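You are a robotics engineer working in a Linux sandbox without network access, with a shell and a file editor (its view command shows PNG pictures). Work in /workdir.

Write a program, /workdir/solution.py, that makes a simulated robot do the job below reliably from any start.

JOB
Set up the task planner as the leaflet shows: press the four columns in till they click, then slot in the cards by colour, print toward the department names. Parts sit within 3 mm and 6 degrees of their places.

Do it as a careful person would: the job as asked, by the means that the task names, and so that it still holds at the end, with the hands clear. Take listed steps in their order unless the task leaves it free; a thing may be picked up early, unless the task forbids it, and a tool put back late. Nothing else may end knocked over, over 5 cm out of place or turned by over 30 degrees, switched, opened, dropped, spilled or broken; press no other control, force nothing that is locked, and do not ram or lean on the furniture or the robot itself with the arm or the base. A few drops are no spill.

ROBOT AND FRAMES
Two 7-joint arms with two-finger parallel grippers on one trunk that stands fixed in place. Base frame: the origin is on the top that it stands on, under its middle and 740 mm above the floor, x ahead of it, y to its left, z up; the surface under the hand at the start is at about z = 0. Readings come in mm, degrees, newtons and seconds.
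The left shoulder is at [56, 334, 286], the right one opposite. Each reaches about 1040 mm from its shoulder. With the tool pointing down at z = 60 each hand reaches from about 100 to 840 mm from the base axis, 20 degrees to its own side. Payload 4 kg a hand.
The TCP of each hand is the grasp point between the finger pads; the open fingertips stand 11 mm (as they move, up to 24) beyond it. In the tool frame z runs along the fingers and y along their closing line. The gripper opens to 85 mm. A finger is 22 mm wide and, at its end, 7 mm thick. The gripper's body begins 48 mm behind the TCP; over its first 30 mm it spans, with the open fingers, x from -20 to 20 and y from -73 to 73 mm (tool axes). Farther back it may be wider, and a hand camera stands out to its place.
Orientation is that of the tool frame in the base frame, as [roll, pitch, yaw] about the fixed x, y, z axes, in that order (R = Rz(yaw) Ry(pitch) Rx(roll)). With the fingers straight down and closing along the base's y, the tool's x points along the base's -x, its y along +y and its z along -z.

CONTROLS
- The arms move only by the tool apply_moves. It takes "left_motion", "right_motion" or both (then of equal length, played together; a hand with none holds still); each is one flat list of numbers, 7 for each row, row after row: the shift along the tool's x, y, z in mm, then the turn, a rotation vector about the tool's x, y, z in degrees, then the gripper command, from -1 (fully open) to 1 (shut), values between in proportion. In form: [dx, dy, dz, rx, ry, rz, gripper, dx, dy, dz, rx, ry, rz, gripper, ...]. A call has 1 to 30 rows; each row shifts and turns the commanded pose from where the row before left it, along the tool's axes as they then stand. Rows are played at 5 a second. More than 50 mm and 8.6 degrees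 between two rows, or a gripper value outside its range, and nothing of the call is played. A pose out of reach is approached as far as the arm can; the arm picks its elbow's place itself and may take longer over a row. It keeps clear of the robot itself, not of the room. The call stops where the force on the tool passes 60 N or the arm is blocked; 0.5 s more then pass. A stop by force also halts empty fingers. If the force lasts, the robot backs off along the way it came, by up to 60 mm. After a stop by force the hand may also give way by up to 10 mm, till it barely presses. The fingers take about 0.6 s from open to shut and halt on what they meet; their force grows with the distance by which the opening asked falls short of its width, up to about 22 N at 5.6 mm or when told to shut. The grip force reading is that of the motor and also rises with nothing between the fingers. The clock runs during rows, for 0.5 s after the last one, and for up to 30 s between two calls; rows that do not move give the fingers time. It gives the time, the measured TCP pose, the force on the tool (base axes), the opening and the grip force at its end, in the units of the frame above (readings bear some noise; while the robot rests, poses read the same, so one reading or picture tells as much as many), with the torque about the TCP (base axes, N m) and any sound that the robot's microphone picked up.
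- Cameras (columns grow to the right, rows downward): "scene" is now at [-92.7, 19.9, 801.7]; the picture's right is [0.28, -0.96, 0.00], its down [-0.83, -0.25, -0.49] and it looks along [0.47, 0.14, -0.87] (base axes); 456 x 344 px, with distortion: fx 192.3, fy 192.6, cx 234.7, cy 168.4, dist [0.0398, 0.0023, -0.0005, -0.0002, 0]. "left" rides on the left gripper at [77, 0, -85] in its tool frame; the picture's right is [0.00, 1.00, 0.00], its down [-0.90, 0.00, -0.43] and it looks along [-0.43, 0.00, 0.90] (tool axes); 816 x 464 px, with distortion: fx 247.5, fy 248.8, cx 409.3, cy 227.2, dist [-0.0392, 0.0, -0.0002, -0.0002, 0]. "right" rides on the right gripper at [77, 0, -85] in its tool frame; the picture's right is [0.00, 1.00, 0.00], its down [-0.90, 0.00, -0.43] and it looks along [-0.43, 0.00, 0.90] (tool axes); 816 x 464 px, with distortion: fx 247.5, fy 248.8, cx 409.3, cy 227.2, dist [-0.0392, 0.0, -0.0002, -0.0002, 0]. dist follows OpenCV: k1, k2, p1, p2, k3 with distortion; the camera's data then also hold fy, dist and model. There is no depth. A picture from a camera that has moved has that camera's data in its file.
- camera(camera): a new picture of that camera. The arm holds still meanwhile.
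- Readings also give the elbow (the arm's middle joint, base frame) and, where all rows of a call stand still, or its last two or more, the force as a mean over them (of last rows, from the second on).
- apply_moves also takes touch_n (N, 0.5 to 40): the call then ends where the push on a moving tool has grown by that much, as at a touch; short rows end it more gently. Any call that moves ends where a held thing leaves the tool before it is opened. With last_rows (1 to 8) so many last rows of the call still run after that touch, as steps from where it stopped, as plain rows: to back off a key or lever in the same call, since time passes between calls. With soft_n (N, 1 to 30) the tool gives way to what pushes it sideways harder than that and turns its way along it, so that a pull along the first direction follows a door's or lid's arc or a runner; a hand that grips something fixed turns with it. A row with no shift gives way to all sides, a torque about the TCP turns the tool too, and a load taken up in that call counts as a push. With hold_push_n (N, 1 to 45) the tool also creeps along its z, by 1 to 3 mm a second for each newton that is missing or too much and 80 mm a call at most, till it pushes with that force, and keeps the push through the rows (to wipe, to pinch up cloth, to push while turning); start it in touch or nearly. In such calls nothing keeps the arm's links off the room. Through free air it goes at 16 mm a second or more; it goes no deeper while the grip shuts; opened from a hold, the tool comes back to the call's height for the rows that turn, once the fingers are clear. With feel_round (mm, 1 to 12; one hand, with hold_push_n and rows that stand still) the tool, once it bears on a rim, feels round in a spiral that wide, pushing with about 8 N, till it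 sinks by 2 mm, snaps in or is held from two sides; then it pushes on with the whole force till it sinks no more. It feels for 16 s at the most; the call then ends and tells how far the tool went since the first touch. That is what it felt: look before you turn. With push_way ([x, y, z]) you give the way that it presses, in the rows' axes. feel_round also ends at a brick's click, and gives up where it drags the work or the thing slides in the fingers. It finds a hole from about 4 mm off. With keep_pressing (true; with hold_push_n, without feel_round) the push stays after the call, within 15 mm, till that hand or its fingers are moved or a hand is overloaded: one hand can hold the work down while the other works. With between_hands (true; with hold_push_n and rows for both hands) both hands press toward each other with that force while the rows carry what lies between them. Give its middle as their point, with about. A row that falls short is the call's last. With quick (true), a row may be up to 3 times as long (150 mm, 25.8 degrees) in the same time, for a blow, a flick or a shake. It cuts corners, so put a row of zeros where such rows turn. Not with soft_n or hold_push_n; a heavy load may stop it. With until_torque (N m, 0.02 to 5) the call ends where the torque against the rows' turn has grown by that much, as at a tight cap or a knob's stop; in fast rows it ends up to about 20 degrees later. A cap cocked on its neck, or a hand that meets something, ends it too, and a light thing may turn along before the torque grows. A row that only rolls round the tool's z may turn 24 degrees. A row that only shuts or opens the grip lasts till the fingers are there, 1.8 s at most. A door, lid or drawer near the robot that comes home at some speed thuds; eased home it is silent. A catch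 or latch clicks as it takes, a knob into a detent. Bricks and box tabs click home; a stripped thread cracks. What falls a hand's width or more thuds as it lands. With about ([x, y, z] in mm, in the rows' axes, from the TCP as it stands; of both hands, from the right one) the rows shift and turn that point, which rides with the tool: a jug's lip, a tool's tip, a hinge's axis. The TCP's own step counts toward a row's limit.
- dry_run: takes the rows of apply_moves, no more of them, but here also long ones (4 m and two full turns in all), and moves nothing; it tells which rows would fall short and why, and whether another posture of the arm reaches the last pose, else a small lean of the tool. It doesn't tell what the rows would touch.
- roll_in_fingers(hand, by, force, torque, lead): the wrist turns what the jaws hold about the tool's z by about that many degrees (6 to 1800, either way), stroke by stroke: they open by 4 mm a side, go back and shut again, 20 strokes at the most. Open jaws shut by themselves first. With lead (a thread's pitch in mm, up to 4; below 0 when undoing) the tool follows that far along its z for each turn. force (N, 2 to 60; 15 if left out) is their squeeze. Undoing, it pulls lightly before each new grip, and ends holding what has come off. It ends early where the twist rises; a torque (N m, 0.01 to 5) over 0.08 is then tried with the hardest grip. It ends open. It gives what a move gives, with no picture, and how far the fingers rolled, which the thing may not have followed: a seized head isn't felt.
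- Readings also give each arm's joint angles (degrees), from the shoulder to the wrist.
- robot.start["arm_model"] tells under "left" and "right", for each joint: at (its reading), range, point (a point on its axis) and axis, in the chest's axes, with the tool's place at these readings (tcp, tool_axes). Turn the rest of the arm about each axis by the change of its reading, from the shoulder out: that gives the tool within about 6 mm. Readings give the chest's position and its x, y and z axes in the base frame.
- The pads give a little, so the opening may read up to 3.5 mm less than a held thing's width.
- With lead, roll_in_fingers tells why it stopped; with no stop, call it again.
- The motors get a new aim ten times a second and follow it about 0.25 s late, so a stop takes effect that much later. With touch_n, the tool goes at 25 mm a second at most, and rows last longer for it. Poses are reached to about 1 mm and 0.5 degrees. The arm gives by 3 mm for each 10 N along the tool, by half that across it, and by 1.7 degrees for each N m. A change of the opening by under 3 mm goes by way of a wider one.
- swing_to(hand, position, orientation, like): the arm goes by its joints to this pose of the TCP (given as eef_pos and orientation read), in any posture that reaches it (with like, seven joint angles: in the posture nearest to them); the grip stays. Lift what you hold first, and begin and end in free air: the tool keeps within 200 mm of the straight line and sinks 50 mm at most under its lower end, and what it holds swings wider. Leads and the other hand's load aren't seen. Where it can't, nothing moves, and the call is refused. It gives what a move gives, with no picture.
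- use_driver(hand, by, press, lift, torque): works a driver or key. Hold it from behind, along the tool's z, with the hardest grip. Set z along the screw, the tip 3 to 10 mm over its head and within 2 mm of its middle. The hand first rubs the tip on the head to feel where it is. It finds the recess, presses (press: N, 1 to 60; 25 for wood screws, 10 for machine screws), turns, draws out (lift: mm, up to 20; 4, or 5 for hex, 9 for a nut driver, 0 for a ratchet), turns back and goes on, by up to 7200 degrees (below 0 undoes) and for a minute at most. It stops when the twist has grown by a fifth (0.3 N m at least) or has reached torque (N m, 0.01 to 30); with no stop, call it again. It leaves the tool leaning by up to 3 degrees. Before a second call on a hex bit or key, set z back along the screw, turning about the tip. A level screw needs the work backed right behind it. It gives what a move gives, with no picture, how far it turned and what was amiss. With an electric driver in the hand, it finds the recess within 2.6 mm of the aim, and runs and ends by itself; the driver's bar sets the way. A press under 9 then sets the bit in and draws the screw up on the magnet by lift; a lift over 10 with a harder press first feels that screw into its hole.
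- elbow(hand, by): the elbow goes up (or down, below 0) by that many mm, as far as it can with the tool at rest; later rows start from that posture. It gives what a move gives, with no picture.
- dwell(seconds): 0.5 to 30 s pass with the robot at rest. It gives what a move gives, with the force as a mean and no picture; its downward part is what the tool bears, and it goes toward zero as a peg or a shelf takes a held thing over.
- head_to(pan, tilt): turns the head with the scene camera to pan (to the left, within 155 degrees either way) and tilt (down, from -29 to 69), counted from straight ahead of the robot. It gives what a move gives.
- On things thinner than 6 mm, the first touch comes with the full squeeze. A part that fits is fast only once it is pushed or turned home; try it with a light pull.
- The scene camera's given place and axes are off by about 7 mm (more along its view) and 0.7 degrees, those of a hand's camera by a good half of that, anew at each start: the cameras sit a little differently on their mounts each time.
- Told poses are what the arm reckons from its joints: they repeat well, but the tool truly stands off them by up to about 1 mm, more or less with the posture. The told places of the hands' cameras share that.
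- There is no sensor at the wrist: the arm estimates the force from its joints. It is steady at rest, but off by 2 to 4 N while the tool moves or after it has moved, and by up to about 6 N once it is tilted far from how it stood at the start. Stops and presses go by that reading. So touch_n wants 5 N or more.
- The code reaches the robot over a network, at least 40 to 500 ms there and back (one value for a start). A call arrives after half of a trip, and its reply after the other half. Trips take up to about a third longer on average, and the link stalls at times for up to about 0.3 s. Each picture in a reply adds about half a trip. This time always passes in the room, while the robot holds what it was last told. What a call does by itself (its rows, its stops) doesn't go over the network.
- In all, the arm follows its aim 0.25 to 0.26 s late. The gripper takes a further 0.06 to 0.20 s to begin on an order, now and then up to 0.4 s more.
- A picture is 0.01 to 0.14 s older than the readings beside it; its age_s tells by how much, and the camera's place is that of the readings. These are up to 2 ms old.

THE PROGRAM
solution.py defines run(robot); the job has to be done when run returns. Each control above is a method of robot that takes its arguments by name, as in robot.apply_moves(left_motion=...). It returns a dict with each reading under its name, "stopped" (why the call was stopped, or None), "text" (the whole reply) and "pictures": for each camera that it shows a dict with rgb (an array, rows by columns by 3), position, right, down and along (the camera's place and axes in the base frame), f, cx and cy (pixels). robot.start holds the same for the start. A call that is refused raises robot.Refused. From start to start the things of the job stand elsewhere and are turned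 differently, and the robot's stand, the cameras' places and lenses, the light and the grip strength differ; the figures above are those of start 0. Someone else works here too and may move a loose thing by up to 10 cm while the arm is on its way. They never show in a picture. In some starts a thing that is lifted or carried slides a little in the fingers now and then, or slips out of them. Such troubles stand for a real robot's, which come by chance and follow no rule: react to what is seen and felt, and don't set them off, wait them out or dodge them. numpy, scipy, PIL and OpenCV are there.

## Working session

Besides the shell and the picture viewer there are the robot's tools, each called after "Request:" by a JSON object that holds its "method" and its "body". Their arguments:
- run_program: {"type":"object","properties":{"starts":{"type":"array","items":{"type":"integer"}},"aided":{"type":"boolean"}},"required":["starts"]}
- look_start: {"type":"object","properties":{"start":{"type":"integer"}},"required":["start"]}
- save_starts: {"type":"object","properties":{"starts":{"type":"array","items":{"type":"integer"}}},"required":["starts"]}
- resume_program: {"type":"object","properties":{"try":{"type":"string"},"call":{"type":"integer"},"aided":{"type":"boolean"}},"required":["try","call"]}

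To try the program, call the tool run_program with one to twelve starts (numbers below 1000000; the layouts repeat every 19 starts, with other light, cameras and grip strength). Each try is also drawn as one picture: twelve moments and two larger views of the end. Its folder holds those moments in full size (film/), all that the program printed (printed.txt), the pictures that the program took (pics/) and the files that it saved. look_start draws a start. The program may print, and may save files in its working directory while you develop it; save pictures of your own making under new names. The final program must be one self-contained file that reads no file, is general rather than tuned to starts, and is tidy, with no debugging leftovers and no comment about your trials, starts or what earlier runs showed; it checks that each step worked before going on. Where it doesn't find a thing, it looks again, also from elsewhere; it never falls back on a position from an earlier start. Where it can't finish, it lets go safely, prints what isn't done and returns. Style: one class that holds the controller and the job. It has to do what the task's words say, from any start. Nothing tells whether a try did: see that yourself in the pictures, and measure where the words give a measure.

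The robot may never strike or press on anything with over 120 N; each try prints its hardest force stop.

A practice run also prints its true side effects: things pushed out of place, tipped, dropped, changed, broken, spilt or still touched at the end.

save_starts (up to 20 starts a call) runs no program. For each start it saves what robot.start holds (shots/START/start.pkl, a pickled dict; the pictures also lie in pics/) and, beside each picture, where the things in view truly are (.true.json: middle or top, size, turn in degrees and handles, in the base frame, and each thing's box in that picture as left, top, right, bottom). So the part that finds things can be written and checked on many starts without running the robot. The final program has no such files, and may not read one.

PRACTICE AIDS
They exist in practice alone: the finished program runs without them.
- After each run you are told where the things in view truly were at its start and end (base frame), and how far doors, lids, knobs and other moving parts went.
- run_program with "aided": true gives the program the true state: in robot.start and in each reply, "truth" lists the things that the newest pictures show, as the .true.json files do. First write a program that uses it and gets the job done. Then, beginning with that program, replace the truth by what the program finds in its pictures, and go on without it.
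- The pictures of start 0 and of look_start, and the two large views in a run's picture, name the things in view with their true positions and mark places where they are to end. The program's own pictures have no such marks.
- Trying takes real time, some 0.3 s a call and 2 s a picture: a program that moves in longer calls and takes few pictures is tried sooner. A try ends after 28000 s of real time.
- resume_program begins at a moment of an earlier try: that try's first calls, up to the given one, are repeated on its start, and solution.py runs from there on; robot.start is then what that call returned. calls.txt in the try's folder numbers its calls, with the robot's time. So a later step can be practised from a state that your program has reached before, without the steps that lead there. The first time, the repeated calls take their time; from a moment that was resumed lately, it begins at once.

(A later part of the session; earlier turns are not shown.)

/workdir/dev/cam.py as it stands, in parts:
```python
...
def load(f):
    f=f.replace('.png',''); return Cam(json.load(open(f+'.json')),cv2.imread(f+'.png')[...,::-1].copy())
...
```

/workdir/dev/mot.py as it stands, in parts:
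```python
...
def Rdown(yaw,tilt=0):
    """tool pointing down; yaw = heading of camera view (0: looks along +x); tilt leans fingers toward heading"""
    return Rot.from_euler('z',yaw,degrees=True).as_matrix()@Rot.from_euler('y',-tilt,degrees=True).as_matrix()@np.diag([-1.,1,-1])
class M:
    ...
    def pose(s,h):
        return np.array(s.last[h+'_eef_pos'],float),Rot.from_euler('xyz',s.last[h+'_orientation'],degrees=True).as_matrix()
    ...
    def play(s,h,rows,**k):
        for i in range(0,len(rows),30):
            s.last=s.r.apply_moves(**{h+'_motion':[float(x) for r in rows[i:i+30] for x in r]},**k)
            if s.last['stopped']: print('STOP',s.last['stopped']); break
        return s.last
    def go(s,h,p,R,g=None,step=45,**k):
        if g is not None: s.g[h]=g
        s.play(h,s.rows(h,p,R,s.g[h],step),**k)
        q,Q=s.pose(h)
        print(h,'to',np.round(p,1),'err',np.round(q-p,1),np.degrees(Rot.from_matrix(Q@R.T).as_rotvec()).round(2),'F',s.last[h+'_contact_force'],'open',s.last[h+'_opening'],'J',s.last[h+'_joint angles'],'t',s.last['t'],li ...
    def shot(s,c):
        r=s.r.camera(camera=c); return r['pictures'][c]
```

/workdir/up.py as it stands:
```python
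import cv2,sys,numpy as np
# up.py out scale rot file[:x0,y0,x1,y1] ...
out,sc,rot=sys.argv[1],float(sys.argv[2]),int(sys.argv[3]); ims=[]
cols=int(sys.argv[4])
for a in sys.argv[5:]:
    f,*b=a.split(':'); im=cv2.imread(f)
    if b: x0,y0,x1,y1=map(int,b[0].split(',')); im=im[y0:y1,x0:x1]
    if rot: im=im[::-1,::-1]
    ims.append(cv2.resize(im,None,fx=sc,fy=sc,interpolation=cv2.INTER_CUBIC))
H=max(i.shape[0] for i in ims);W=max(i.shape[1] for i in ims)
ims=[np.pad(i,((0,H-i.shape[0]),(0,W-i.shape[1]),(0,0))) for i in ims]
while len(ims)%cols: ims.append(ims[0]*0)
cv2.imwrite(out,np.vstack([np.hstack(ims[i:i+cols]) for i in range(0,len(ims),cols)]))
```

View /workdir/v/a.png

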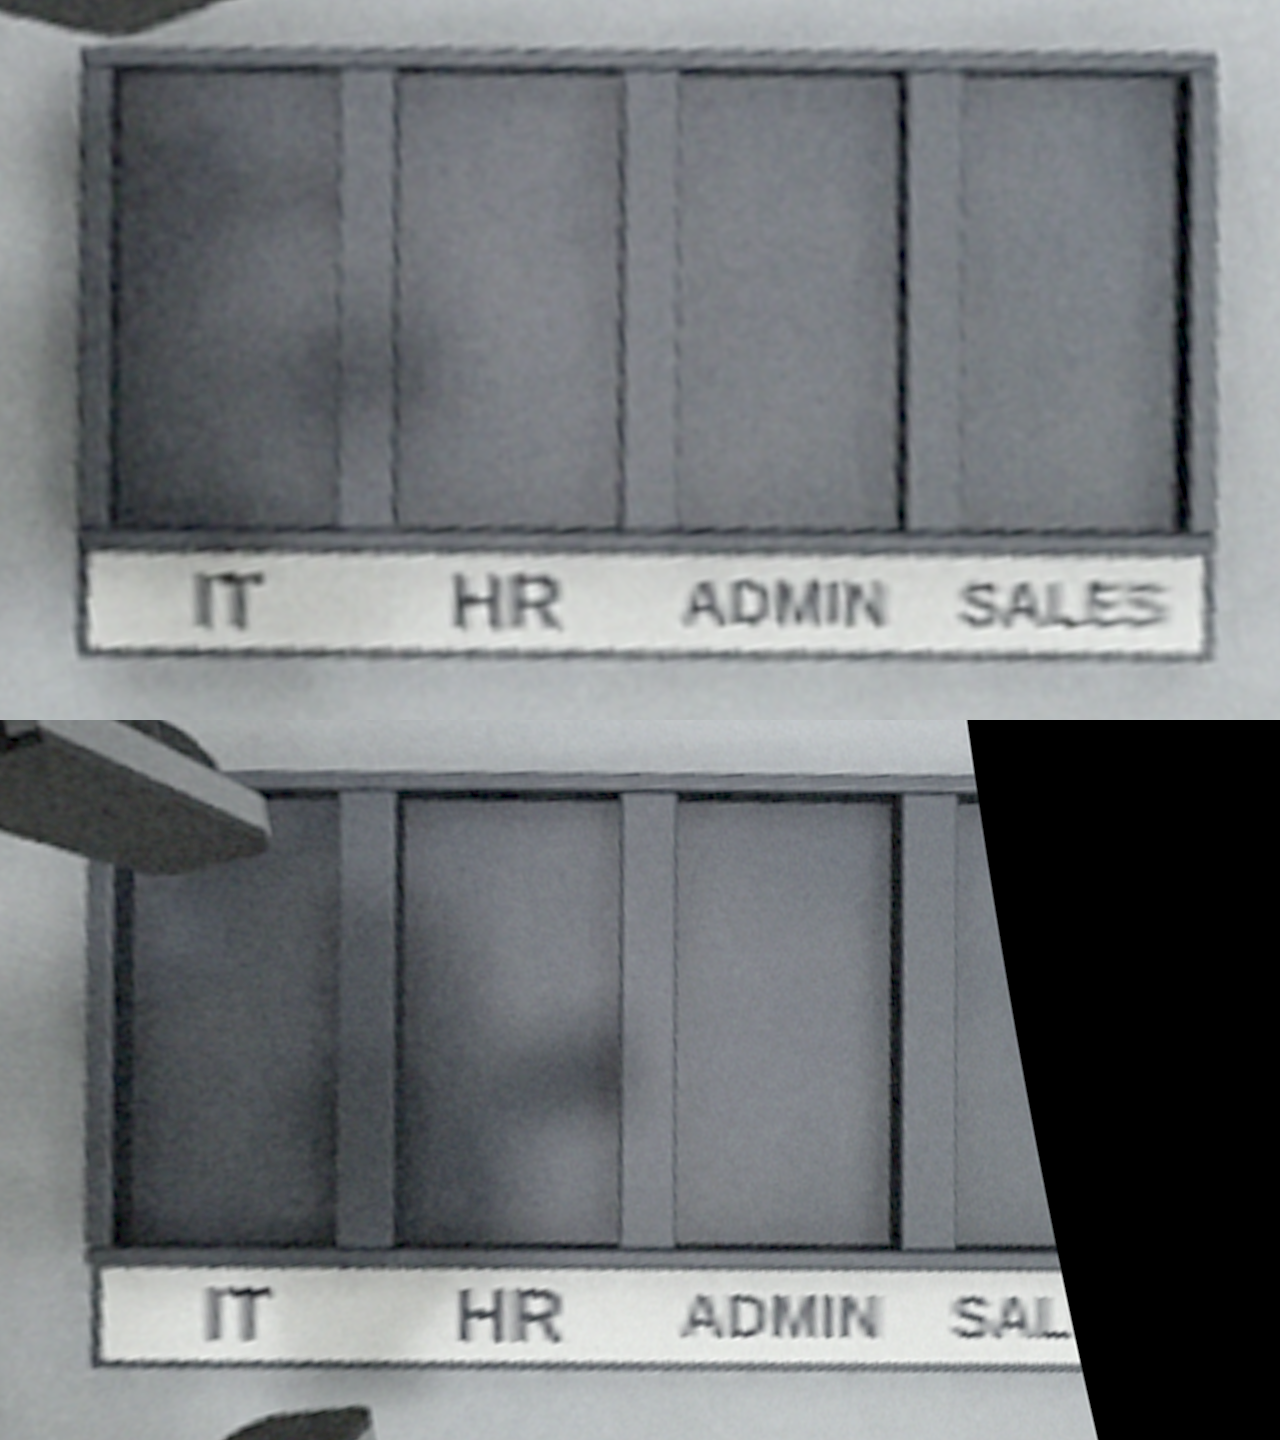

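View /workdir/v/b.png

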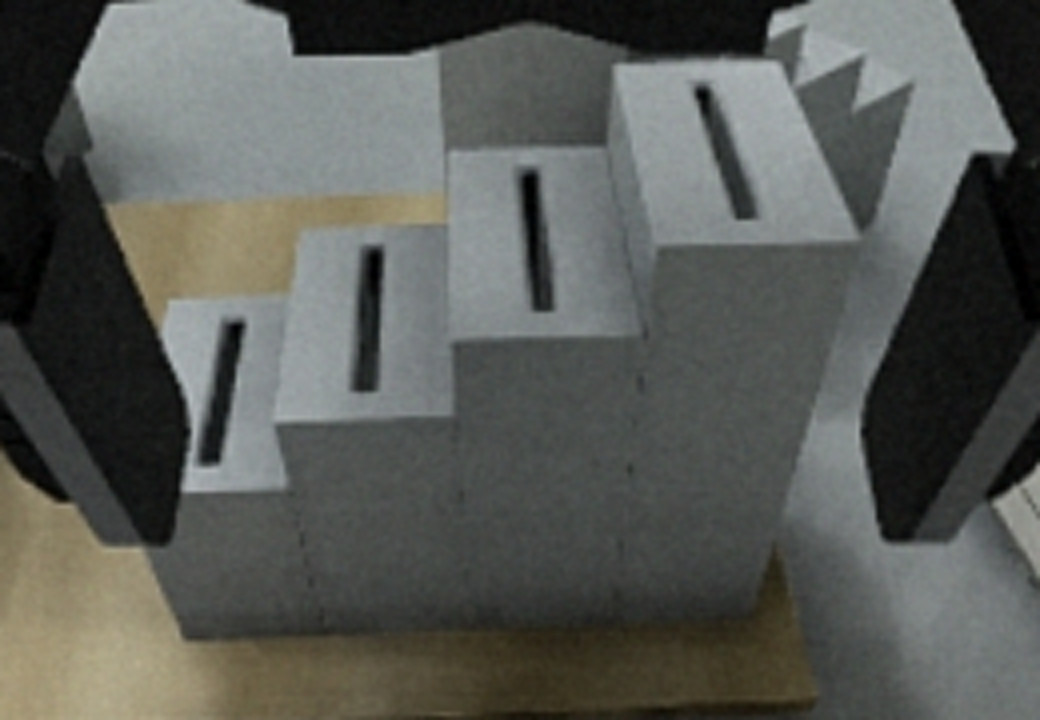

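```bash
cd /workdir; cat > dev/kin.py <<'E'
class Arm:
    def __init__(s,start,h):
        m=start['arm_model'][h]; s.at=np.array(m['at']); s.lim=np.array(m['range'])
        C=np.array(start['chest axes']).T; o=np.array(start['chest position'])
        s.pt=np.array(m['point'])@C.T+o; s.ax=np.array(m['axis'])@C.T; s.ax/=np.linalg.norm(s.ax,axis=1)[:,None]
        s.tcp=np.array(start[h+'_eef_pos'],float); s.R=Rot.from_euler('xyz',start[h+'_orientation'],degrees=True).as_matrix()
    def fk(s,q):
        Rs=Rot.from_rotvec(s.ax*np.radians(np.asarray(q)-s.at)[:,None]).as_matrix()
        R=np.eye(3); t=np.zeros(3); P=[];A=[]
        for i in range(7):
            P.append(R@s.pt[i]+t); A.append(R@s.ax[i])
            t=t+R@(s.pt[i]-Rs[i]@s.pt[i]); R=R@Rs[i]
        return R@s.tcp+t,R@s.R,np.array(P),np.array(A)
    def ik(s,p,R,q0,ref=None,w=None,it=60):
        q=np.array(q0,float); ref=q.copy() if ref is None else np.array(ref,float); w=np.ones(7) if w is None else np.array(w,float)
        for k in range(it):
            t,Q,P,A=s.fk(q)
            e=np.r_[(p-t)/300,Rot.from_matrix(R@Q.T).as_rotvec()]
            J=np.vstack([np.cross(A,t-P).T/300,A.T])
            Ji=J.T@np.linalg.inv(J@J.T+1e-5*np.eye(6))
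            d=Ji@e+(np.eye(7)-Ji@J)@(0.5*w*np.radians(ref-q))
            d*=min(1,0.4/np.abs(d).max()); q+=np.degrees(d)
            if np.abs(d).max()<1e-4: break
        return q,np.linalg.norm(e)*300
E
cat > t2.py <<'E'
import pickle
exec(open('dev/mot.py').read()); exec(open('dev/kin.py').read())
np.set_printoptions(suppress=True,precision=1,linewidth=150)
st=pickle.load(open('shots/0/start.pkl','rb')); a=Arm(st,'left')
print(a.fk([-19.1, 33.7, -48.5, 125.6, 50.3, 46.0, 34.8])[0], a.fk([16.9, 32.9, -42.1, 117.3, 70.5, 43.5, 72.4])[0])
for p in ([300,-150,60],[300,140,100],[400,450,70],[150,520,70],[100,500,70],[200,330,70],[250,850,70]):
  az=np.degrees(np.arctan2(p[1]-330,p[0]-60))
  for j3 in (-90,-60,-30,0,30,60,90):
    q,e=a.ik(np.array(p,float),Rdown(az+150),[-az+j3*.4,35,j3,100,-j3/2,50,0],[0,0,j3,0,0,0,0],[0,0,2,0,0,0,0],200)
    print(p,round(az),q,round(e,1),a.fk(q)[2][3])
for i in range(19):
    print(i,pickle.load(open(f'shots/{i}/start.pkl','rb'))['left_joint angles'],pickle.load(open(f'shots/{i}/start.pkl','rb'))['right_joint angles'])
E
python t2.py
```

```text
[379.4 288.9  89.6] [441.3  59.8 130.1]
[300, -150, 60] -63 [ 29.3  81.  -90.   84.2  81.   90.8 -20.1] 0.0 [427.2 137.6 358.2]
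[300, -150, 60] -63 [ 33.7  62.  -60.   84.4  56.2  66.8  -9.9] 0.0 [371.4 132.4 488.4]
[300, -150, 60] -63 [ 46.5  50.2 -30.   85.   28.8  52.6   8.2] 0.0 [285.5 101.5 557.8]
[300, -150, 60] -63 [63.3 45.9 -0.  85.8 -0.1 48.3 30.2] 0.0 [200.7  62.7 578.7]
[300, -150, 60] -63 [ 80.5  48.4  30.   86.7 -28.1  52.6  52. ] 0.0 [118.6  18.8 562.9]
[300, -150, 60] -63 [ 94.5  58.6  60.   87.3 -53.9  66.3  69.8] 0.0 [ 40.1 -31.5 500.5]
[300, -150, 60] -63 [100.8  77.2  90.   87.6 -77.3  90.6  80.3] 0.0 [ -5.6 -76.6 372.8]
[300, 140, 100] -38 [-12.5  60.6 -90.  127.5  65.9  72.6 -42.8] 0.0 [412.1 420.5 497.8]
[300, 140, 100] -38 [ -5.   34.6 -60.  127.7  45.8  43.2 -18.4] 0.0 [292.9 359.1 635.1]
[300, 140, 100] -38 [ 14.7  23.7 -30.  128.3  21.7  32.8   7.4] 0.0 [222.3 294.1 672.4]
[300, 140, 100] -38 [ 38.1  20.4  -0.  129.1  -0.1  30.5  30.4] 0.0 [178.6 243.9 680.3]
[300, 140, 100] -38 [ 61.6  21.8  30.  129.9 -20.2  32.6  52.2] 0.0 [141.  193.2 675.4]
[300, 140, 100] -38 [ 82.2  29.6  60.  130.6 -40.7  41.2  75.5] 0.0 [ 97.3 120.4 648.9]
[300, 140, 100] -38 [ 93.   51.6  90.  130.8 -59.1  66.1  99.5] 0.0 [ 54.2  -3.9 542.1]
[400, 450, 70] 19 [-65.9  72.1 -90.  119.6  74.3  81.2 -41.9] 0.0 [211.6 698.7 421.1]
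[400, 450, 70] 19 [-59.3  46.  -60.  119.8  55.7  48.8 -24.4] 0.0 [205.1 591.3 582.1]
[400, 450, 70] 19 [-41.5  33.3 -30.  120.4  29.6  33.6   1. ] 0.0 [226.6 485.8 639.4]
[400, 450, 70] 19 [-19.7  29.3  -0.  121.2  -0.1  29.5  30.4] 0.0 [251.7 404.4 652.9]
[400, 450, 70] 19 [  2.3  31.3  30.  122.  -28.3  33.4  58.7] 0.0 [281.5 327.4 643.6]
[400, 450, 70] 19 [ 21.1  41.4  60.  122.7 -51.7  46.9  82.7] 0.0 [326.3 236.4 597.9]
[400, 450, 70] 19 [ 30.4  65.1  90.  122.9 -68.7  76.8 100.6] 0.0 [397.2 145.6 457.2]
[150, 520, 70] 65 [-116.2   59.   -90.   145.8   71.4   64.7  -60.1] 0.0 [-108.4  645.6  507.9]
[150, 520, 70] 65 [-108.9   32.6  -60.   146.    62.    31.8  -39.2] 0.0 [-20.3 537.1 643.4]
[150, 520, 70] 65 [-88.8  21.8 -30.  146.6  37.4  17.7 -10. ] 0.0 [ 56.7 483.7 677.6]
[150, 520, 70] 65 [-65.1  18.6  -0.  147.4  -0.2  13.9  30.6] 0.0 [111.7 454.3 684.5]
[150, 520, 70] 65 [-41.4  19.8  30.  148.3 -34.9  17.4  68.9] 0.0 [165.1 431.  680.6]
[150, 520, 70] 65 [-20.6  26.8  60.  148.9 -55.7  28.3  95.3] 0.0 [239.3 406.8 658.7]
[150, 520, 70] 65 [ -9.2  47.   90.  149.2 -64.4  54.2 115.3] 0.0 [365.8 391.7 568.3]
[100, 500, 70] 77 [-128.    54.6  -90.   151.9   71.5   59.2  -65.4] 0.0 [-158.4  589.8  535. ]
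[100, 500, 70] 77 [-121.2   29.6  -60.   152.    66.    27.8  -45.2] 0.0 [-52.5 499.  654.6]
[100, 500, 70] 77 [-101.1   19.6  -30.   152.6   43.5   14.   -16.9] 0.0 [ 27.2 464.4 683.3]
[100, 500, 70] 77 [-77.3  16.6  -0.  153.4  -0.3   9.9  30.8] 0.0 [ 81.1 448.5 689. ]
[100, 500, 70] 77 [-53.6  17.6  30.  154.3 -40.4  13.5  75.3] 0.0 [131.9 438.3 686. ]
[100, 500, 70] 77 [-33.   23.6  60.  154.9 -59.2  23.9 100.9] 0.0 [200.7 431.6 669.2]
[100, 500, 70] 77 [-21.3  41.1  90.  155.2 -64.4  46.9 119.4] 0.0 [317.9 443.2 598.6]
[200, 330, 70] 0 [-49.8  49.7 -90.  157.8  72.3  53.2 -72. ] 0.0 [255.3 579.8 562.7]
[200, 330, 70] 0 [-43.8  27.  -60.  157.9  72.4  24.3 -54. ] 0.0 [188.1 465.  663.3]
[200, 330, 70] 0 [-24.1  17.8 -30.  158.5  55.9  10.6 -30.1] 0.0 [172.  387.1 687.4]
[200, 330, 70] 0 [ -0.7  15.   -0.  159.3  -0.6   5.7  31.2] 0.0 [168.8 336.7 692.2]
[200, 330, 70] 0 [ 22.6  15.7  30.  160.2 -52.4   9.9  88.5] 0.0 [170.5 290.8 690. ]
[200, 330, 70] 0 [ 42.7  20.8  60.  160.8 -65.6  19.8 109.9] 0.0 [179.3 231.7 677.3]
[200, 330, 70] 0 [ 54.3  35.1  90.  161.1 -65.3  39.3 124.9] 0.0 [213.6 136.2 626.4]
[250, 850, 70] 70 [-102.5   80.2  -90.    79.8   80.3   91.7  -17.4] 0.0 [-41.  731.2 363.7]
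[250, 850, 70] 70 [-98.3  62.3 -60.   80.   55.1  69.1  -7.5] 0.0 [ -2.  694.9 486.3]
[250, 850, 70] 70 [-86.1  51.  -30.   80.6  27.9  55.8   9.7] 0.0 [ 75.3 654.5 553.3]
[250, 850, 70] 70 [-70.1  46.8  -0.   81.4  -0.1  51.8  30.2] 0.0 [159.2 620.2 573.9]
[250, 850, 70] 70 [-53.5  49.2  30.   82.3 -27.3  55.8  50.5] 0.0 [245.2 591.6 558.4]
[250, 850, 70] 70 [-40.1  59.   60.   82.9 -52.8  68.8  67.4] 0.0 [332.3 570.7 497.9]
[250, 850, 70] 70 [-34.1  76.6  90.   83.2 -76.7  91.6  77.6] 0.0 [393.3 570.3 377. ]
0 [-42.9, 22.3, -63.2, 94.7, 20.6, 75.7, 156.1] [15.0, 24.8, -26.6, 81.2, 11.2, 76.6, 137.9]
1 [-18.5, 26.6, -48.9, 84.2, 20.1, 78.3, 148.6] [3.1, 20.4, -35.6, 82.4, 11.8, 81.0, 141.3]
2 [-23.3, 12.5, -50.5, 93.2, 9.9, 78.8, 151.6] [-7.8, 19.4, -41.8, 95.7, 13.7, 70.1, 143.0]
3 [-30.7, 17.1, -47.3, 87.4, 12.8, 81.0, 162.7] [35.6, 17.4, -8.8, 89.9, 2.9, 72.7, 135.0]
4 [9.2, 22.4, 43.8, 95.5, -16.4, 68.7, -141.5] [47.8, 25.6, -1.3, 83.6, 0.6, 70.8, 130.8]
5 [23.0, 36.5, 60.2, 82.7, -31.8, 78.9, -141.7] [9.1, 24.6, -30.8, 88.5, 13.1, 70.5, 138.1]
6 [-29.0, 28.3, -56.1, 94.6, 24.5, 70.5, 147.5] [0.4, 22.8, -37.5, 92.4, 14.6, 69.7, 139.2]
7 [-31.6, 30.5, -64.9, 90.0, 28.1, 77.5, 143.6] [-9.9, 19.1, -46.7, 88.4, 14.1, 78.6, 142.0]
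8 [-30.2, 17.6, -62.3, 97.7, 16.1, 74.4, 144.6] [7.2, 24.4, -31.8, 90.6, 13.5, 68.9, 138.3]
9 [-15.7, 18.8, -50.4, 94.0, 15.0, 74.3, 142.7] [-7.4, 18.9, -41.2, 94.7, 13.0, 71.3, 143.6]
10 [0.4, 16.9, 39.5, 88.9, -10.8, 78.1, -139.9] [45.4, 20.7, -1.0, 79.8, 0.3, 79.5, 133.6]
11 [-36.6, 22.2, -77.6, 90.2, 21.8, 85.1, 138.0] [-1.8, 18.6, -37.9, 85.9, 11.6, 79.4, 143.3]
12 [-9.1, 23.2, -46.3, 97.5, 18.0, 67.0, 137.9] [-16.9, 17.7, -51.6, 90.4, 14.0, 78.7, 143.9]
13 [-3.0, 18.9, 35.8, 92.9, -11.5, 71.9, -139.3] [48.3, 22.5, 1.3, 80.1, -0.5, 77.3, 133.0]
14 [-37.4, 32.5, -69.6, 95.3, 31.5, 74.7, 141.9] [-3.8, 20.0, -39.7, 91.5, 13.3, 73.2, 141.9]
15 [30.8, 34.5, 69.0, 87.3, -32.4, 80.5, -139.8] [41.0, 18.6, -3.9, 85.9, 1.3, 75.4, 135.0]
16 [-12.5, 19.5, -50.4, 87.3, 15.1, 80.3, 141.2] [-5.5, 18.2, -39.9, 90.5, 12.0, 75.6, 144.1]
17 [-30.1, 30.0, -64.1, 87.8, 27.2, 79.2, 143.9] [4.3, 24.7, -35.2, 91.3, 15.0, 68.7, 137.4]
18 [-3.5, 10.0, -27.5, 90.0, 4.8, 81.1, 155.6] [-2.3, 21.7, -41.4, 87.9, 14.6, 76.0, 139.3]
```

```bash
cd /workdir; cat >> dev/kin.py <<'E'
    def posture(s,p,R,j3=-15):
        p=np.array(p,float); b=s.pt[0]; az=np.degrees(np.arctan2(p[1]-b[1],p[0]-b[0])); best=None
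        for t in np.arange(-60,61,15):
            q,e=s.ik(p,R,[-az+t*.6,35,t,110,-t*.8,40,0],[0,0,t,0,0,0,0],[0,0,2,0,0,0,0],80)
            q[6]=(q[6]+180)%360-180
            c=abs(t-j3)+5*max(0,abs(q[6])-135)+e*100+50*max(0,q[3]-143)
            if best is None or c<best[0]: best=(c,q)
        return best[1]
def swing(m,arm,h,p,R,j3=-15):
    q=arm.posture(p,R,j3); t0=m.last['t']
    m.last=m.r.swing_to(hand=h,position=[float(x) for x in p],orientation=[float(x) for x in Rot.from_matrix(R).as_euler('xyz',degrees=True)],like=[float(x) for x in q])
    a,Q=m.pose(h)
    print('swing',np.round(p,1),'err',np.round(a-p,1),np.degrees(Rot.from_matrix(Q@R.T).as_rotvec()).round(2),'like',q.round(),'J',m.last[h+'_joint angles'],'dt',round(m.last['t']-t0,1),m.last['stopped'])
E
cat > dev/e2.py <<'E'
np.set_printoptions(suppress=True,precision=2,linewidth=200)
def run(robot):
    m=M(robot); A=Arm(robot.start,'left'); h='left'
    m.go('right',[330,-420,300],Rdown(-30))
    def show(tag):
        p,R=m.pose(h); print(tag,p,m.last['left_orientation'],m.last['left_contact_force'],m.last['left_opening'],m.last['left_gripper_force'],m.last['left_joint angles'],m.last['t'])
    swing(m,A,h,[300,140,200],Rdown(90)); m.shot(h)
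    print(m.last['text'])
    for i in range(3):
        m.play(h,[[0,0,0,0,0,0,-1]]); show('zero')
    for i in range(6):
        m.play(h,[[0.3,0,0,0,0,0,-1]]); show('x+.3')
    for i in range(6):
        m.play(h,[[0,0.3,0,0,0,0,-1]]); show('y+.3')
    for i in range(6):
        m.play(h,[[0,-0.3,0,0,0,0,-1]]); show('y-.3')
    for i in range(3):
        m.play(h,[[0,0,10,0,0,0,-1]]*2); show('z+20')
    m.last=robot.dwell(seconds=2); show('dwell')
    for i in range(3):
        m.play(h,[[0,0,-10,0,0,0,-1]]*2); show('z-20')
    swing(m,A,h,[300,140,200],Rdown(180)); m.shot(h)
    swing(m,A,h,[300,140,200],Rdown(270)); m.shot(h)
    swing(m,A,h,[300,140,200],Rdown(330)); m.shot(h)
    for i in range(3):
        m.play(h,[[0,0,10,0,0,0,-1]]*2); show('z+20')
    for i in range(3):
        m.play(h,[[0,0,-10,0,0,0,-1]]*2); show('z-20')
    swing(m,A,h,[300,140,200],Rdown(0)); m.shot(h)
    swing(m,A,h,[238,-75,150],Rdown(84)); m.shot(h)
    for g in (0,0.4,0.6,0.8,1,0.5):
        m.play(h,[[0,0,0,0,0,0,g]]*3); show('g%g'%g); m.shot(h)
    m.go(h,[238,-75,100],Rdown(84),g=0.5); m.shot(h)
    m.go(h,[238,-75,67],Rdown(84),g=0.5,step=10,touch_n=8); m.shot(h)
    m.play(h,[[0,0,0,0,0,0,1]]); show('shut'); m.shot(h); print(m.last['text'])
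    m.go(h,[238,-75,150],Rdown(84),g=1,step=10); m.shot(h)
    print([t for t in m.r.camera(camera='scene')['truth']['things'] if t['centre'][2]>40] if isinstance(robot.start['truth'],dict) else [t for t in m.r.camera(camera='scene')['truth'] if t['centre'][2]>40])
    swing(m,A,h,[420,-100,200],Rdown(180)); m.shot(h)
    m.go('right',[400,-300,200],Rdown(0))
    swing(m,Arm(robot.start,'right'),'right',[420,-200,150],Rdown(90,60)) if 0 else None
    m.last=robot.swing_to(hand='right',position=[420,-175,200],orientation=list(Rot.from_matrix(Rdown(90,70)).as_euler('xyz',degrees=True))); print(m.last['text'])
    m.shot('right')
    swing(m,A,h,[420,-100,200],Rdown(0)); m.shot('right')
E
cat dev/mot.py dev/kin.py dev/e2.py > solution.py
```

```text
(no output)
```

Request:
{"method": "run_program", "body": {"starts": [0], "aided": true}}

```text
start 0: the program ran to its end; ended at 140 s after 75 calls; force stops 0; side effects: planner card5 is still touched; picture: runs/004_start0/film.png
truly, at the start (base frame, mm): planner base middle [286.0, 140.0, 8.0], turned 170.0 degrees; red planner card middle [296.0, -151.0, 36.0], turned -96.0 degrees; yellow planner card middle [224.0, -215.0, 36.0], turned -96.0 degrees; blue planner card middle [369.0, -88.0, 36.0], turned -96.0 degrees; green planner card middle [257.0, -218.0, 36.0], turned -96.0 degrees; red planner card middle [238.0, -75.0, 36.0], turned -96.0 degrees; red planner card middle [329.0, -155.0, 36.0], turned -96.0 degrees; green planner card middle [355.0, -228.0, 36.0], turned -96.0 degrees; yellow planner card middle [270.0, -79.0, 36.0], turned -96.0 degrees; yellow planner card middle [289.0, -221.0, 36.0], turned -96.0 degrees; blue planner card middle [231.0, -145.0, 36.0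], turned -96.0 degrees; green planner card middle [362.0, -158.0, 36.0], turned -96.0 degrees; green planner card middle [303.0, -82.0, 36.0], turned -96.0 degrees; blue planner card middle [322.0, -224.0, 36.0], turned -96.0 degrees; yellow planner card middle [264.0, -148.0, 36.0], turned -96.0 degrees; red planner card middle [336.0, -85.0, 36.0], turned -96.0 degrees
truly, at the end (base frame, mm): planner base middle [286.0, 140.0, 8.0], turned 170.0 degrees; red planner card middle [296.0, -151.0, 36.0], turned -96.0 degrees; yellow planner card middle [224.0, -214.0, 36.0], turned -96.0 degrees; blue planner card middle [369.0, -88.0, 36.0], turned -96.0 degrees; green planner card middle [257.0, -218.0, 36.0], turned -96.0 degrees; red planner card middle [420.0, -101.0, 169.0], turned -180.0 degrees; red planner card middle [329.0, -155.0, 36.0], turned -96.0 degrees; green planner card middle [355.0, -228.0, 36.0], turned -96.0 degrees; yellow planner card middle [271.0, -78.0, 36.0], turned -96.0 degrees; yellow planner card middle [290.0, -221.0, 36.0], turned -96.0 degrees; blue planner card middle [231.0, -145.0, 36.0], turned -96.0 degrees; green planner card middle [362.0, -158.0, 36.0], turned -96.0 degrees; green planner card middle [303.0, -82.0, 36.0], turned -96.0 degrees; blue planner card middle [322.0, -224.0, 36.0], turned -96.0 degrees; yellow planner card middle [264.0, -148.0, 36.0], turned -96.0 degrees; red planner card middle [336.0, -85.0, 36.0], turned -96.0 degrees
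 12.6, 38.6, 18.3] t 105.2 []
shut [238.3 -74.8  66.9] [-179.8, 0.1, -95.9] [-0.6, -0.9, 1.4] 2.2 15.7 [57.6, 37.3, -12.6, 105.5, 12.6, 38.6, 18.3] 107.2
t: 107.2
left_eef_pos: [238.3, -74.8, 66.9]
left_orientation: [-179.8, 0.1, -95.9]
left_contact_force: [-0.6, -0.9, 1.4]
left_mean force: [-0.46, -0.69, 1.28]
left_torque: [0.08, 0.13, 0.14]
left_opening: 2.2
left_gripper_force: 15.7
left_joint angles: [57.6, 37.3, -12.6, 105.5, 12.6, 38.6, 18.3]
left_elbow: [201.0, 119.0, 621.0]
right_eef_pos: [330.0, -420.3, 300.4]
right_orientation: [179.8, 0.2, 150.1]
right_contact_force: [0.3, -0.5, 0.2]
right_mean force: [0.15, -0.46, 0.14]
right_torque: [0.05, -0.12, -0.04]
right_opening: 85.3
right_gripper_force: 0.1
right_joint angles: [-23.7, -2.0, -4.6, 109.9, -0.3, 71.9, 169.3]
right_elbow: [44.0, -329.1, 706.0]
left joints allow a turn about the tool's z of: [200.0, -250.0]
chest position: [-0.0, -0.0, 285.8]
chest axes: [[1.0, 0.0, 0.0], [0.0, 1.0, 0.0], [0.0, 0.0, 1.0]]
head pan, tilt: [16.5, 60.4]
left to [238 -75 150] err [ 0.   0.7 -0.9] [-0.12 -0.19  0.2 ] F [-0.5, -0.9, 0.6] open 2.2 J [55.4, 29.1, -15.5, 100.8, 9.8, 51.3, 20.7] t 110.4 []
[{'name': 'red planner card', 'centre': [238.0, -75.0, 119.0], 'size': [50.0, 2.0, 58.0], 'yaw': -96.0, 'tilt': 0, 'foot_top_z': [90.0, 148.0]}]
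swing [ 420 -100  200] err [0.3 0.2 0.2] [-0.2  0.1 -0.3] like [ 42.  40. -15.  70.  10.  71. -57.] J [42.6, 39.8, -13.7, 70.1, 9.1, 71.1, -55.9] dt 6.0 None
right to [ 400 -300  200] err [-0.5  0.7 -1. ] [-0.2  0.3 -0.1] F [0.0, -0.2, -0.4] open 85.3 J [-8.9, 13.4, -16.8, 113.9, 4.9, 53.7, 169.5] t 118.6 []
t: 129.0
left_eef_pos: [420.3, -99.8, 200.3]
left_orientation: [179.8, 0.1, 0.2]
left_contact_force: [-0.1, -0.7, 0.8]
left_torque: [-0.11, 0.11, 0.06]
left_opening: 2.2
left_gripper_force: 16.0
left_joint angles: [42.7, 39.7, -13.6, 70.1, 9.0, 71.0, -56.4]
left_elbow: [261.0, 152.0, 609.9]
right_eef_pos: [419.9, -174.6, 199.6]
right_orientation: [179.5, 69.9, -90.3]
right_contact_force: [1.6, -0.1, -1.8]
right_torque: [0.27, -0.24, -0.04]
right_opening: 85.3
right_gripper_force: 0.0
right_joint angles: [-19.3, 41.3, 1.9, 118.7, -64.2, 79.0, -18.7]
right_elbow: [321.0, -426.9, 601.9]
chest position: [-0.0, -0.0, 285.8]
chest axes: [[1.0, 0.0, 0.0], [0.0, 1.0, 0.0], [0.0, 0.0, 1.0]]
head pan, tilt: [16.5, 60.4]
swing [ 420 -100  200] err [ 0.1 -0.2 -0.1] [-0.1  0.1  0.3] like [ 42.  40. -15.  70.  10.  71. 123.] J [41.5, 40.1, -16.1, 70.0, 10.7, 71.3, 122.3] dt 10.7 None
```

```bash
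cd /workdir; d=$(ls -d runs/* | tail -1); cat $d/printed.txt; ls $d/pics/*.png
```

```text
right to [ 330 -420  300] err [ 0.1 -0.2  0.4] [ 0.16 -0.32  0.  ] F [-0.2, -0.4, 0.8] open 85.3 J [-23.7, -2.0, -4.6, 109.9, -0.4, 71.9, 169.3] t 2.7 []
swing [300 140 200] err [-0.2  0.2  0.5] [ 0.   0.2 -0.3] like [ 25.   9. -15. 120.   3.  52.  49.] J [23.9, 8.7, -16.0, 119.4, 2.9, 52.4, 48.9] dt 6.5 None
t: 9.2
left_eef_pos: [299.8, 140.2, 200.5]
left_orientation: [179.8, 0.0, -90.3]
left_contact_force: [0.2, -1.1, 1.3]
left_torque: [0.06, 0.14, 0.18]
left_opening: 85.3
left_gripper_force: 0.2
left_joint angles: [23.9, 8.7, -16.0, 119.4, 2.9, 52.4, 48.9]
left_elbow: [119.0, 310.1, 702.1]
right_eef_pos: [330.0, -420.3, 300.4]
right_orientation: [179.8, 0.2, 150.1]
right_contact_force: [-0.6, 0.8, 1.0]
right_torque: [-0.16, -0.09, -0.09]
right_opening: 85.3
right_gripper_force: 0.0
right_joint angles: [-23.7, -2.0, -4.6, 109.9, -0.3, 71.9, 169.3]
right_elbow: [44.0, -329.1, 706.0]
chest position: [-0.0, -0.0, 285.8]
chest axes: [[1.0, 0.0, 0.0], [0.0, 1.0, 0.0], [0.0, 0.0, 1.0]]
head pan, tilt: [16.5, 60.4]
zero [299.8 140.3 200.4] [179.8, 0.0, -90.3] [0.2, -1.1, 1.2] 85.3 0.0 [23.9, 8.7, -16.0, 119.4, 2.9, 52.4, 48.9] 10.8
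zero [299.8 140.3 200.5] [179.8, 0.0, -90.3] [0.3, -1.0, 1.1] 85.3 0.0 [23.9, 8.7, -16.0, 119.4, 2.9, 52.4, 48.9] 11.8
zero [299.8 140.3 200.4] [179.8, 0.0, -90.3] [0.5, -0.9, 1.4] 85.3 0.1 [23.9, 8.7, -16.0, 119.4, 2.9, 52.4, 48.9] 12.8
x+.3 [299.8 140.3 200.5] [179.8, 0.0, -90.3] [0.5, -1.0, 1.3] 85.3 0.0 [23.9, 8.7, -16.0, 119.4, 2.9, 52.4, 48.9] 13.9
x+.3 [300.  139.2 200.3] [179.8, 0.0, -90.3] [0.5, -1.1, 1.2] 85.3 0.1 [24.0, 8.8, -16.0, 119.2, 2.9, 52.5, 48.7] 15.0
x+.3 [300.  139.2 200.3] [179.8, 0.0, -90.3] [0.2, -1.3, 1.3] 85.3 0.0 [24.0, 8.8, -16.0, 119.3, 2.9, 52.5, 48.7] 16.0
x+.3 [300.  139.2 200.3] [179.8, 0.0, -90.3] [0.3, -0.9, 1.1] 85.3 0.1 [24.0, 8.8, -16.0, 119.3, 2.9, 52.5, 48.7] 17.1
x+.3 [300.4 138.3 200.3] [179.8, 0.0, -90.3] [0.8, -1.3, 1.5] 85.3 0.1 [24.1, 9.0, -16.1, 119.1, 3.0, 52.5, 48.5] 18.1
x+.3 [300.4 138.4 200.3] [179.8, 0.0, -90.3] [0.8, -1.1, 1.4] 85.3 0.1 [24.0, 8.9, -16.1, 119.1, 3.0, 52.5, 48.6] 19.2
y+.3 [299.4 137.9 200. ] [179.8, 0.0, -90.3] [1.5, -1.0, 1.7] 85.3 0.0 [24.1, 8.9, -16.1, 119.2, 3.0, 52.4, 48.4] 20.2
y+.3 [299.5 138.  200.1] [179.8, 0.0, -90.3] [1.2, -0.8, 1.8] 85.3 0.1 [24.1, 8.9, -16.1, 119.2, 3.0, 52.5, 48.4] 21.3
y+.3 [299.5 138.  200.1] [179.8, 0.0, -90.3] [1.4, -0.9, 1.8] 85.3 0.1 [24.1, 8.9, -16.1, 119.2, 3.0, 52.5, 48.4] 22.3
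y+.3 [299.5 138.  200.1] [179.8, 0.0, -90.3] [1.2, -0.6, 1.8] 85.3 0.0 [24.1, 8.9, -16.1, 119.2, 3.0, 52.5, 48.4] 23.4
y+.3 [298.5 137.6 200.2] [179.8, 0.0, -90.3] [0.8, -0.9, 1.1] 85.3 0.2 [24.2, 8.8, -16.2, 119.3, 3.0, 52.4, 48.3] 24.4
y+.3 [298.5 137.7 200.3] [179.8, 0.0, -90.3] [1.0, -0.8, 1.2] 85.3 0.1 [24.2, 8.8, -16.2, 119.3, 2.9, 52.4, 48.3] 25.5
y-.3 [298.5 137.7 200.2] [179.8, 0.0, -90.3] [1.2, -0.8, 1.3] 85.3 0.0 [24.2, 8.8, -16.2, 119.3, 2.9, 52.4, 48.3] 26.5
y-.3 [298.5 137.7 200.3] [179.8, 0.0, -90.3] [1.3, -0.9, 1.4] 85.3 0.0 [24.2, 8.8, -16.2, 119.3, 2.9, 52.4, 48.3] 27.6
y-.3 [299.  137.8 200.2] [179.8, 0.0, -89.8] [1.0, -0.7, 1.1] 85.3 0.0 [24.2, 8.9, -16.1, 119.3, 2.9, 52.4, 47.9] 28.6
y-.3 [298.9 137.7 200.3] [179.8, 0.0, -89.8] [0.5, -0.5, 0.9] 85.3 0.0 [24.2, 8.8, -16.1, 119.3, 2.9, 52.4, 47.9] 29.7
y-.3 [299.7 138.2 200.3] [179.8, 0.0, -89.8] [0.4, -1.3, 1.0] 85.3 0.0 [24.1, 8.9, -16.1, 119.2, 3.0, 52.4, 48.0] 30.7
y-.3 [299.7 138.2 200.3] [179.8, 0.0, -89.8] [0.4, -1.2, 1.0] 85.3 0.1 [24.1, 8.9, -16.1, 119.2, 3.0, 52.4, 48.0] 31.8
z+20 [299.9 138.3 179.9] [179.8, 0.0, -89.8] [0.3, -0.8, 1.3] 85.3 0.1 [24.5, 11.1, -15.9, 121.4, 3.9, 48.3, 47.1] 33.0
z+20 [299.9 138.6 160.3] [179.8, 0.0, -89.9] [0.3, -1.4, 1.6] 85.3 0.1 [25.0, 13.3, -15.7, 123.4, 5.0, 44.1, 46.0] 34.3
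z+20 [299.9 138.7 140.1] [179.8, 0.0, -89.9] [-0.1, -0.8, 0.5] 85.3 0.2 [25.6, 15.8, -15.3, 125.2, 6.3, 39.8, 44.7] 35.5
dwell [299.8 138.3 140.2] [179.8, 0.0, -89.9] [-0.2, -0.9, 0.3] 85.3 0.0 [25.7, 15.8, -15.3, 125.2, 6.3, 39.8, 44.6] 38.4
z-20 [299.5 138.3 160. ] [179.9, 0.0, -89.8] [0.5, -1.7, 0.7] 85.3 0.1 [24.9, 13.3, -15.9, 123.5, 5.1, 44.0, 45.8] 39.6
z-20 [300.1 137.9 180.5] [179.9, 0.0, -89.8] [0.3, -0.7, 1.6] 85.3 0.0 [24.2, 10.9, -16.3, 121.4, 3.9, 48.3, 47.0] 40.9
z-20 [299.7 138.5 200.2] [179.9, 0.0, -89.8] [0.6, -0.5, 0.9] 85.3 0.1 [23.7, 8.9, -16.5, 119.3, 3.1, 52.3, 47.9] 42.1
swing [300 140 200] err [ 0.4  0.  -0.5] [-0.1 -0.   0.1] like [ 25.   9. -15. 120.   3.  52. -41.] J [25.6, 8.6, -14.1, 119.6, 2.6, 52.0, -41.2] dt 5.6 None
swing [300 140 200] err [0.3 0.2 0. ] [-0.1 -0.1  0. ] like [  25.    9.  -15.  120.    3.   52. -131.] J [24.8, 8.6, -15.0, 119.6, 2.8, 52.0, -131.2] dt 6.2 None
swing [300 140 200] err [-0.3  0.   0.1] [-0.   0.   0.2] like [-11.  16. -60. 119.  18.  54. 152.] J [-12.5, 16.8, -61.6, 118.6, 18.2, 54.6, 151.0] dt 15.8 None
z+20 [299.9 140.6 179.8] [-180.0, 0.0, 150.2] [0.2, -1.5, 0.0] 85.3 0.1 [-9.6, 19.2, -59.3, 120.8, 21.3, 51.1, 147.8] 71.4
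z+20 [299.1 140.3 160. ] [-180.0, 0.0, 150.2] [-0.4, -1.6, 0.8] 85.3 0.1 [-6.7, 21.5, -56.8, 122.9, 24.5, 47.6, 144.5] 72.7
z+20 [299.7 139.9 139.8] [-180.0, 0.0, 150.2] [-0.1, -0.9, 1.5] 85.3 0.0 [-3.6, 23.9, -53.9, 124.7, 28.0, 44.2, 141.1] 73.9
z-20 [299.6 140.1 160.3] [-180.0, 0.1, 150.2] [0.6, -0.6, -0.2] 85.3 0.0 [-6.8, 21.5, -57.0, 122.9, 24.6, 47.6, 144.4] 75.2
z-20 [299.5 140.1 180.1] [180.0, 0.1, 150.3] [0.8, -0.7, 0.7] 85.3 0.0 [-9.8, 19.3, -59.7, 120.9, 21.5, 51.1, 147.4] 76.5
z-20 [299.3 139.9 200. ] [-180.0, 0.1, 150.2] [-0.7, -0.9, 0.7] 85.3 0.0 [-12.0, 16.5, -60.9, 118.8, 17.8, 54.3, 151.4] 77.7
swing [300 140 200] err [0.1 0.  0. ] [0.1 0.1 0.1] like [ 12.  10. -30. 119.   6.  52. 135.] J [11.5, 10.1, -30.4, 119.0, 6.4, 52.5, 134.5] dt 2.4 None
swing [238 -75 150] err [-0.8 -0.1  0.1] [ 0.19 -0.12 -0.3 ] like [ 56.  29. -15. 100.   9.  52.  21.] J [56.0, 29.2, -15.0, 100.3, 9.5, 51.8, 21.2] dt 7.3 None
g0 [237.3 -74.9 150. ] [-179.9, 0.2, -95.8] [0.6, -1.2, 0.3] 42.5 0.0 [56.0, 29.2, -14.9, 100.4, 9.4, 51.8, 20.9] 89.8
g0.4 [237.3 -74.9 150. ] [-179.9, 0.2, -95.8] [0.2, -1.3, 0.7] 25.6 0.0 [56.0, 29.2, -14.9, 100.4, 9.4, 51.8, 20.9] 92.0
g0.6 [237.3 -74.9 150. ] [-179.9, 0.2, -95.8] [0.5, -1.4, 0.6] 16.6 0.0 [56.0, 29.2, -14.9, 100.4, 9.4, 51.8, 20.9] 94.2
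g0.8 [237.3 -74.9 149.9] [-179.9, 0.2, -95.8] [0.3, -1.3, 0.3] 9.4 0.0 [56.0, 29.2, -14.9, 100.4, 9.4, 51.8, 20.9] 96.3
g1 [237.3 -74.9 149.9] [-179.9, 0.2, -95.8] [0.2, -1.4, 0.4] 0.0 17.4 [56.0, 29.2, -14.9, 100.4, 9.4, 51.8, 20.9] 98.5
g0.5 [237.3 -74.9 149.9] [-179.9, 0.2, -95.8] [0.1, -1.3, 0.8] 20.9 0.1 [56.0, 29.2, -14.9, 100.4, 9.4, 51.8, 20.9] 100.7
left to [238 -75 100] err [ 0.2 -0.6  0.1] [-0.07  0.31 -0.4 ] F [0.1, -1.2, 0.8] open 20.9 J [56.3, 34.0, -14.2, 103.6, 11.0, 43.9, 20.3] t 102.5 []
left to [238 -75  67] err [ 0.2  0.6 -0.6] [ 0.18 -0.22  0.1 ] F [-0.3, -0.3, 1.4] open 20.9 J [57.7, 37.3, -12.6, 105.5, 12.6, 38.6, 18.3] t 105.2 []
shut [238.3 -74.8  66.9] [-179.8, 0.1, -95.9] [-0.6, -0.9, 1.4] 2.2 15.7 [57.6, 37.3, -12.6, 105.5, 12.6, 38.6, 18.3] 107.2
t: 107.2
left_eef_pos: [238.3, -74.8, 66.9]
left_orientation: [-179.8, 0.1, -95.9]
left_contact_force: [-0.6, -0.9, 1.4]
left_mean force: [-0.46, -0.69, 1.28]
left_torque: [0.08, 0.13, 0.14]
left_opening: 2.2
left_gripper_force: 15.7
left_joint angles: [57.6, 37.3, -12.6, 105.5, 12.6, 38.6, 18.3]
left_elbow: [201.0, 119.0, 621.0]
right_eef_pos: [330.0, -420.3, 300.4]
right_orientation: [179.8, 0.2, 150.1]
right_contact_force: [0.3, -0.5, 0.2]
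right_mean force: [0.15, -0.46, 0.14]
right_torque: [0.05, -0.12, -0.04]
right_opening: 85.3
right_gripper_force: 0.1
right_joint angles: [-23.7, -2.0, -4.6, 109.9, -0.3, 71.9, 169.3]
right_elbow: [44.0, -329.1, 706.0]
left joints allow a turn about the tool's z of: [200.0, -250.0]
chest position: [-0.0, -0.0, 285.8]
chest axes: [[1.0, 0.0, 0.0], [0.0, 1.0, 0.0], [0.0, 0.0, 1.0]]
head pan, tilt: [16.5, 60.4]
left to [238 -75 150] err [ 0.   0.7 -0.9] [-0.12 -0.19  0.2 ] F [-0.5, -0.9, 0.6] open 2.2 J [55.4, 29.1, -15.5, 100.8, 9.8, 51.3, 20.7] t 110.4 []
[{'name': 'red planner card', 'centre': [238.0, -75.0, 119.0], 'size': [50.0, 2.0, 58.0], 'yaw': -96.0, 'tilt': 0, 'foot_top_z': [90.0, 148.0]}]
swing [ 420 -100  200] err [0.3 0.2 0.2] [-0.2  0.1 -0.3] like [ 42.  40. -15.  70.  10.  71. -57.] J [42.6, 39.8, -13.7, 70.1, 9.1, 71.1, -55.9] dt 6.0 None
right to [ 400 -300  200] err [-0.5  0.7 -1. ] [-0.2  0.3 -0.1] F [0.0, -0.2, -0.4] open 85.3 J [-8.9, 13.4, -16.8, 113.9, 4.9, 53.7, 169.5] t 118.6 []
t: 129.0
left_eef_pos: [420.3, -99.8, 200.3]
left_orientation: [179.8, 0.1, 0.2]
left_contact_force: [-0.1, -0.7, 0.8]
left_torque: [-0.11, 0.11, 0.06]
left_opening: 2.2
left_gripper_force: 16.0
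left_joint angles: [42.7, 39.7, -13.6, 70.1, 9.0, 71.0, -56.4]
left_elbow: [261.0, 152.0, 609.9]
right_eef_pos: [419.9, -174.6, 199.6]
right_orientation: [179.5, 69.9, -90.3]
right_contact_force: [1.6, -0.1, -1.8]
right_torque: [0.27, -0.24, -0.04]
right_opening: 85.3
right_gripper_force: 0.0
right_joint angles: [-19.3, 41.3, 1.9, 118.7, -64.2, 79.0, -18.7]
right_elbow: [321.0, -426.9, 601.9]
chest position: [-0.0, -0.0, 285.8]
chest axes: [[1.0, 0.0, 0.0], [0.0, 1.0, 0.0], [0.0, 0.0, 1.0]]
head pan, tilt: [16.5, 60.4]
swing [ 420 -100  200] err [ 0.1 -0.2 -0.1] [-0.1  0.1  0.3] like [ 42.  40. -15.  70.  10.  71. 123.] J [41.5, 40.1, -16.1, 70.0, 10.7, 71.3, 122.3] dt 10.7 None
runs/004_start0/pics/000_left.png
runs/004_start0/pics/000_right.png
runs/004_start0/pics/000_scene.png
runs/004_start0/pics/004_left.png
runs/004_start0/pics/040_left.png
runs/004_start0/pics/043_left.png
runs/004_start0/pics/046_left.png
runs/004_start0/pics/055_left.png
runs/004_start0/pics/059_left.png
runs/004_start0/pics/061_left.png
runs/004_start0/pics/063_left.png
runs/004_start0/pics/066_left.png
runs/004_start0/pics/068_left.png
runs/004_start0/pics/070_left.png
runs/004_start0/pics/073_left.png
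runs/004_start0/pics/075_left.png
runs/004_start0/pics/077_left.png
runs/004_start0/pics/080_left.png
runs/004_start0/pics/082_left.png
runs/004_start0/pics/083_scene.png
runs/004_start0/pics/085_left.png
runs/004_start0/pics/090_right.png
runs/004_start0/pics/093_right.png
```

```bash
cd /workdir; P=runs/004_start0/pics; python up.py v/a.png 2 1 3 $P/{070,073,075,077,080,085}_left.png:260,120,560,464;  python up.py v/b.png 3 1 2 $P/090_right.png:260,60,560,400 $P/093_right.png:260,60,560,400
```

```text
(no output)
```

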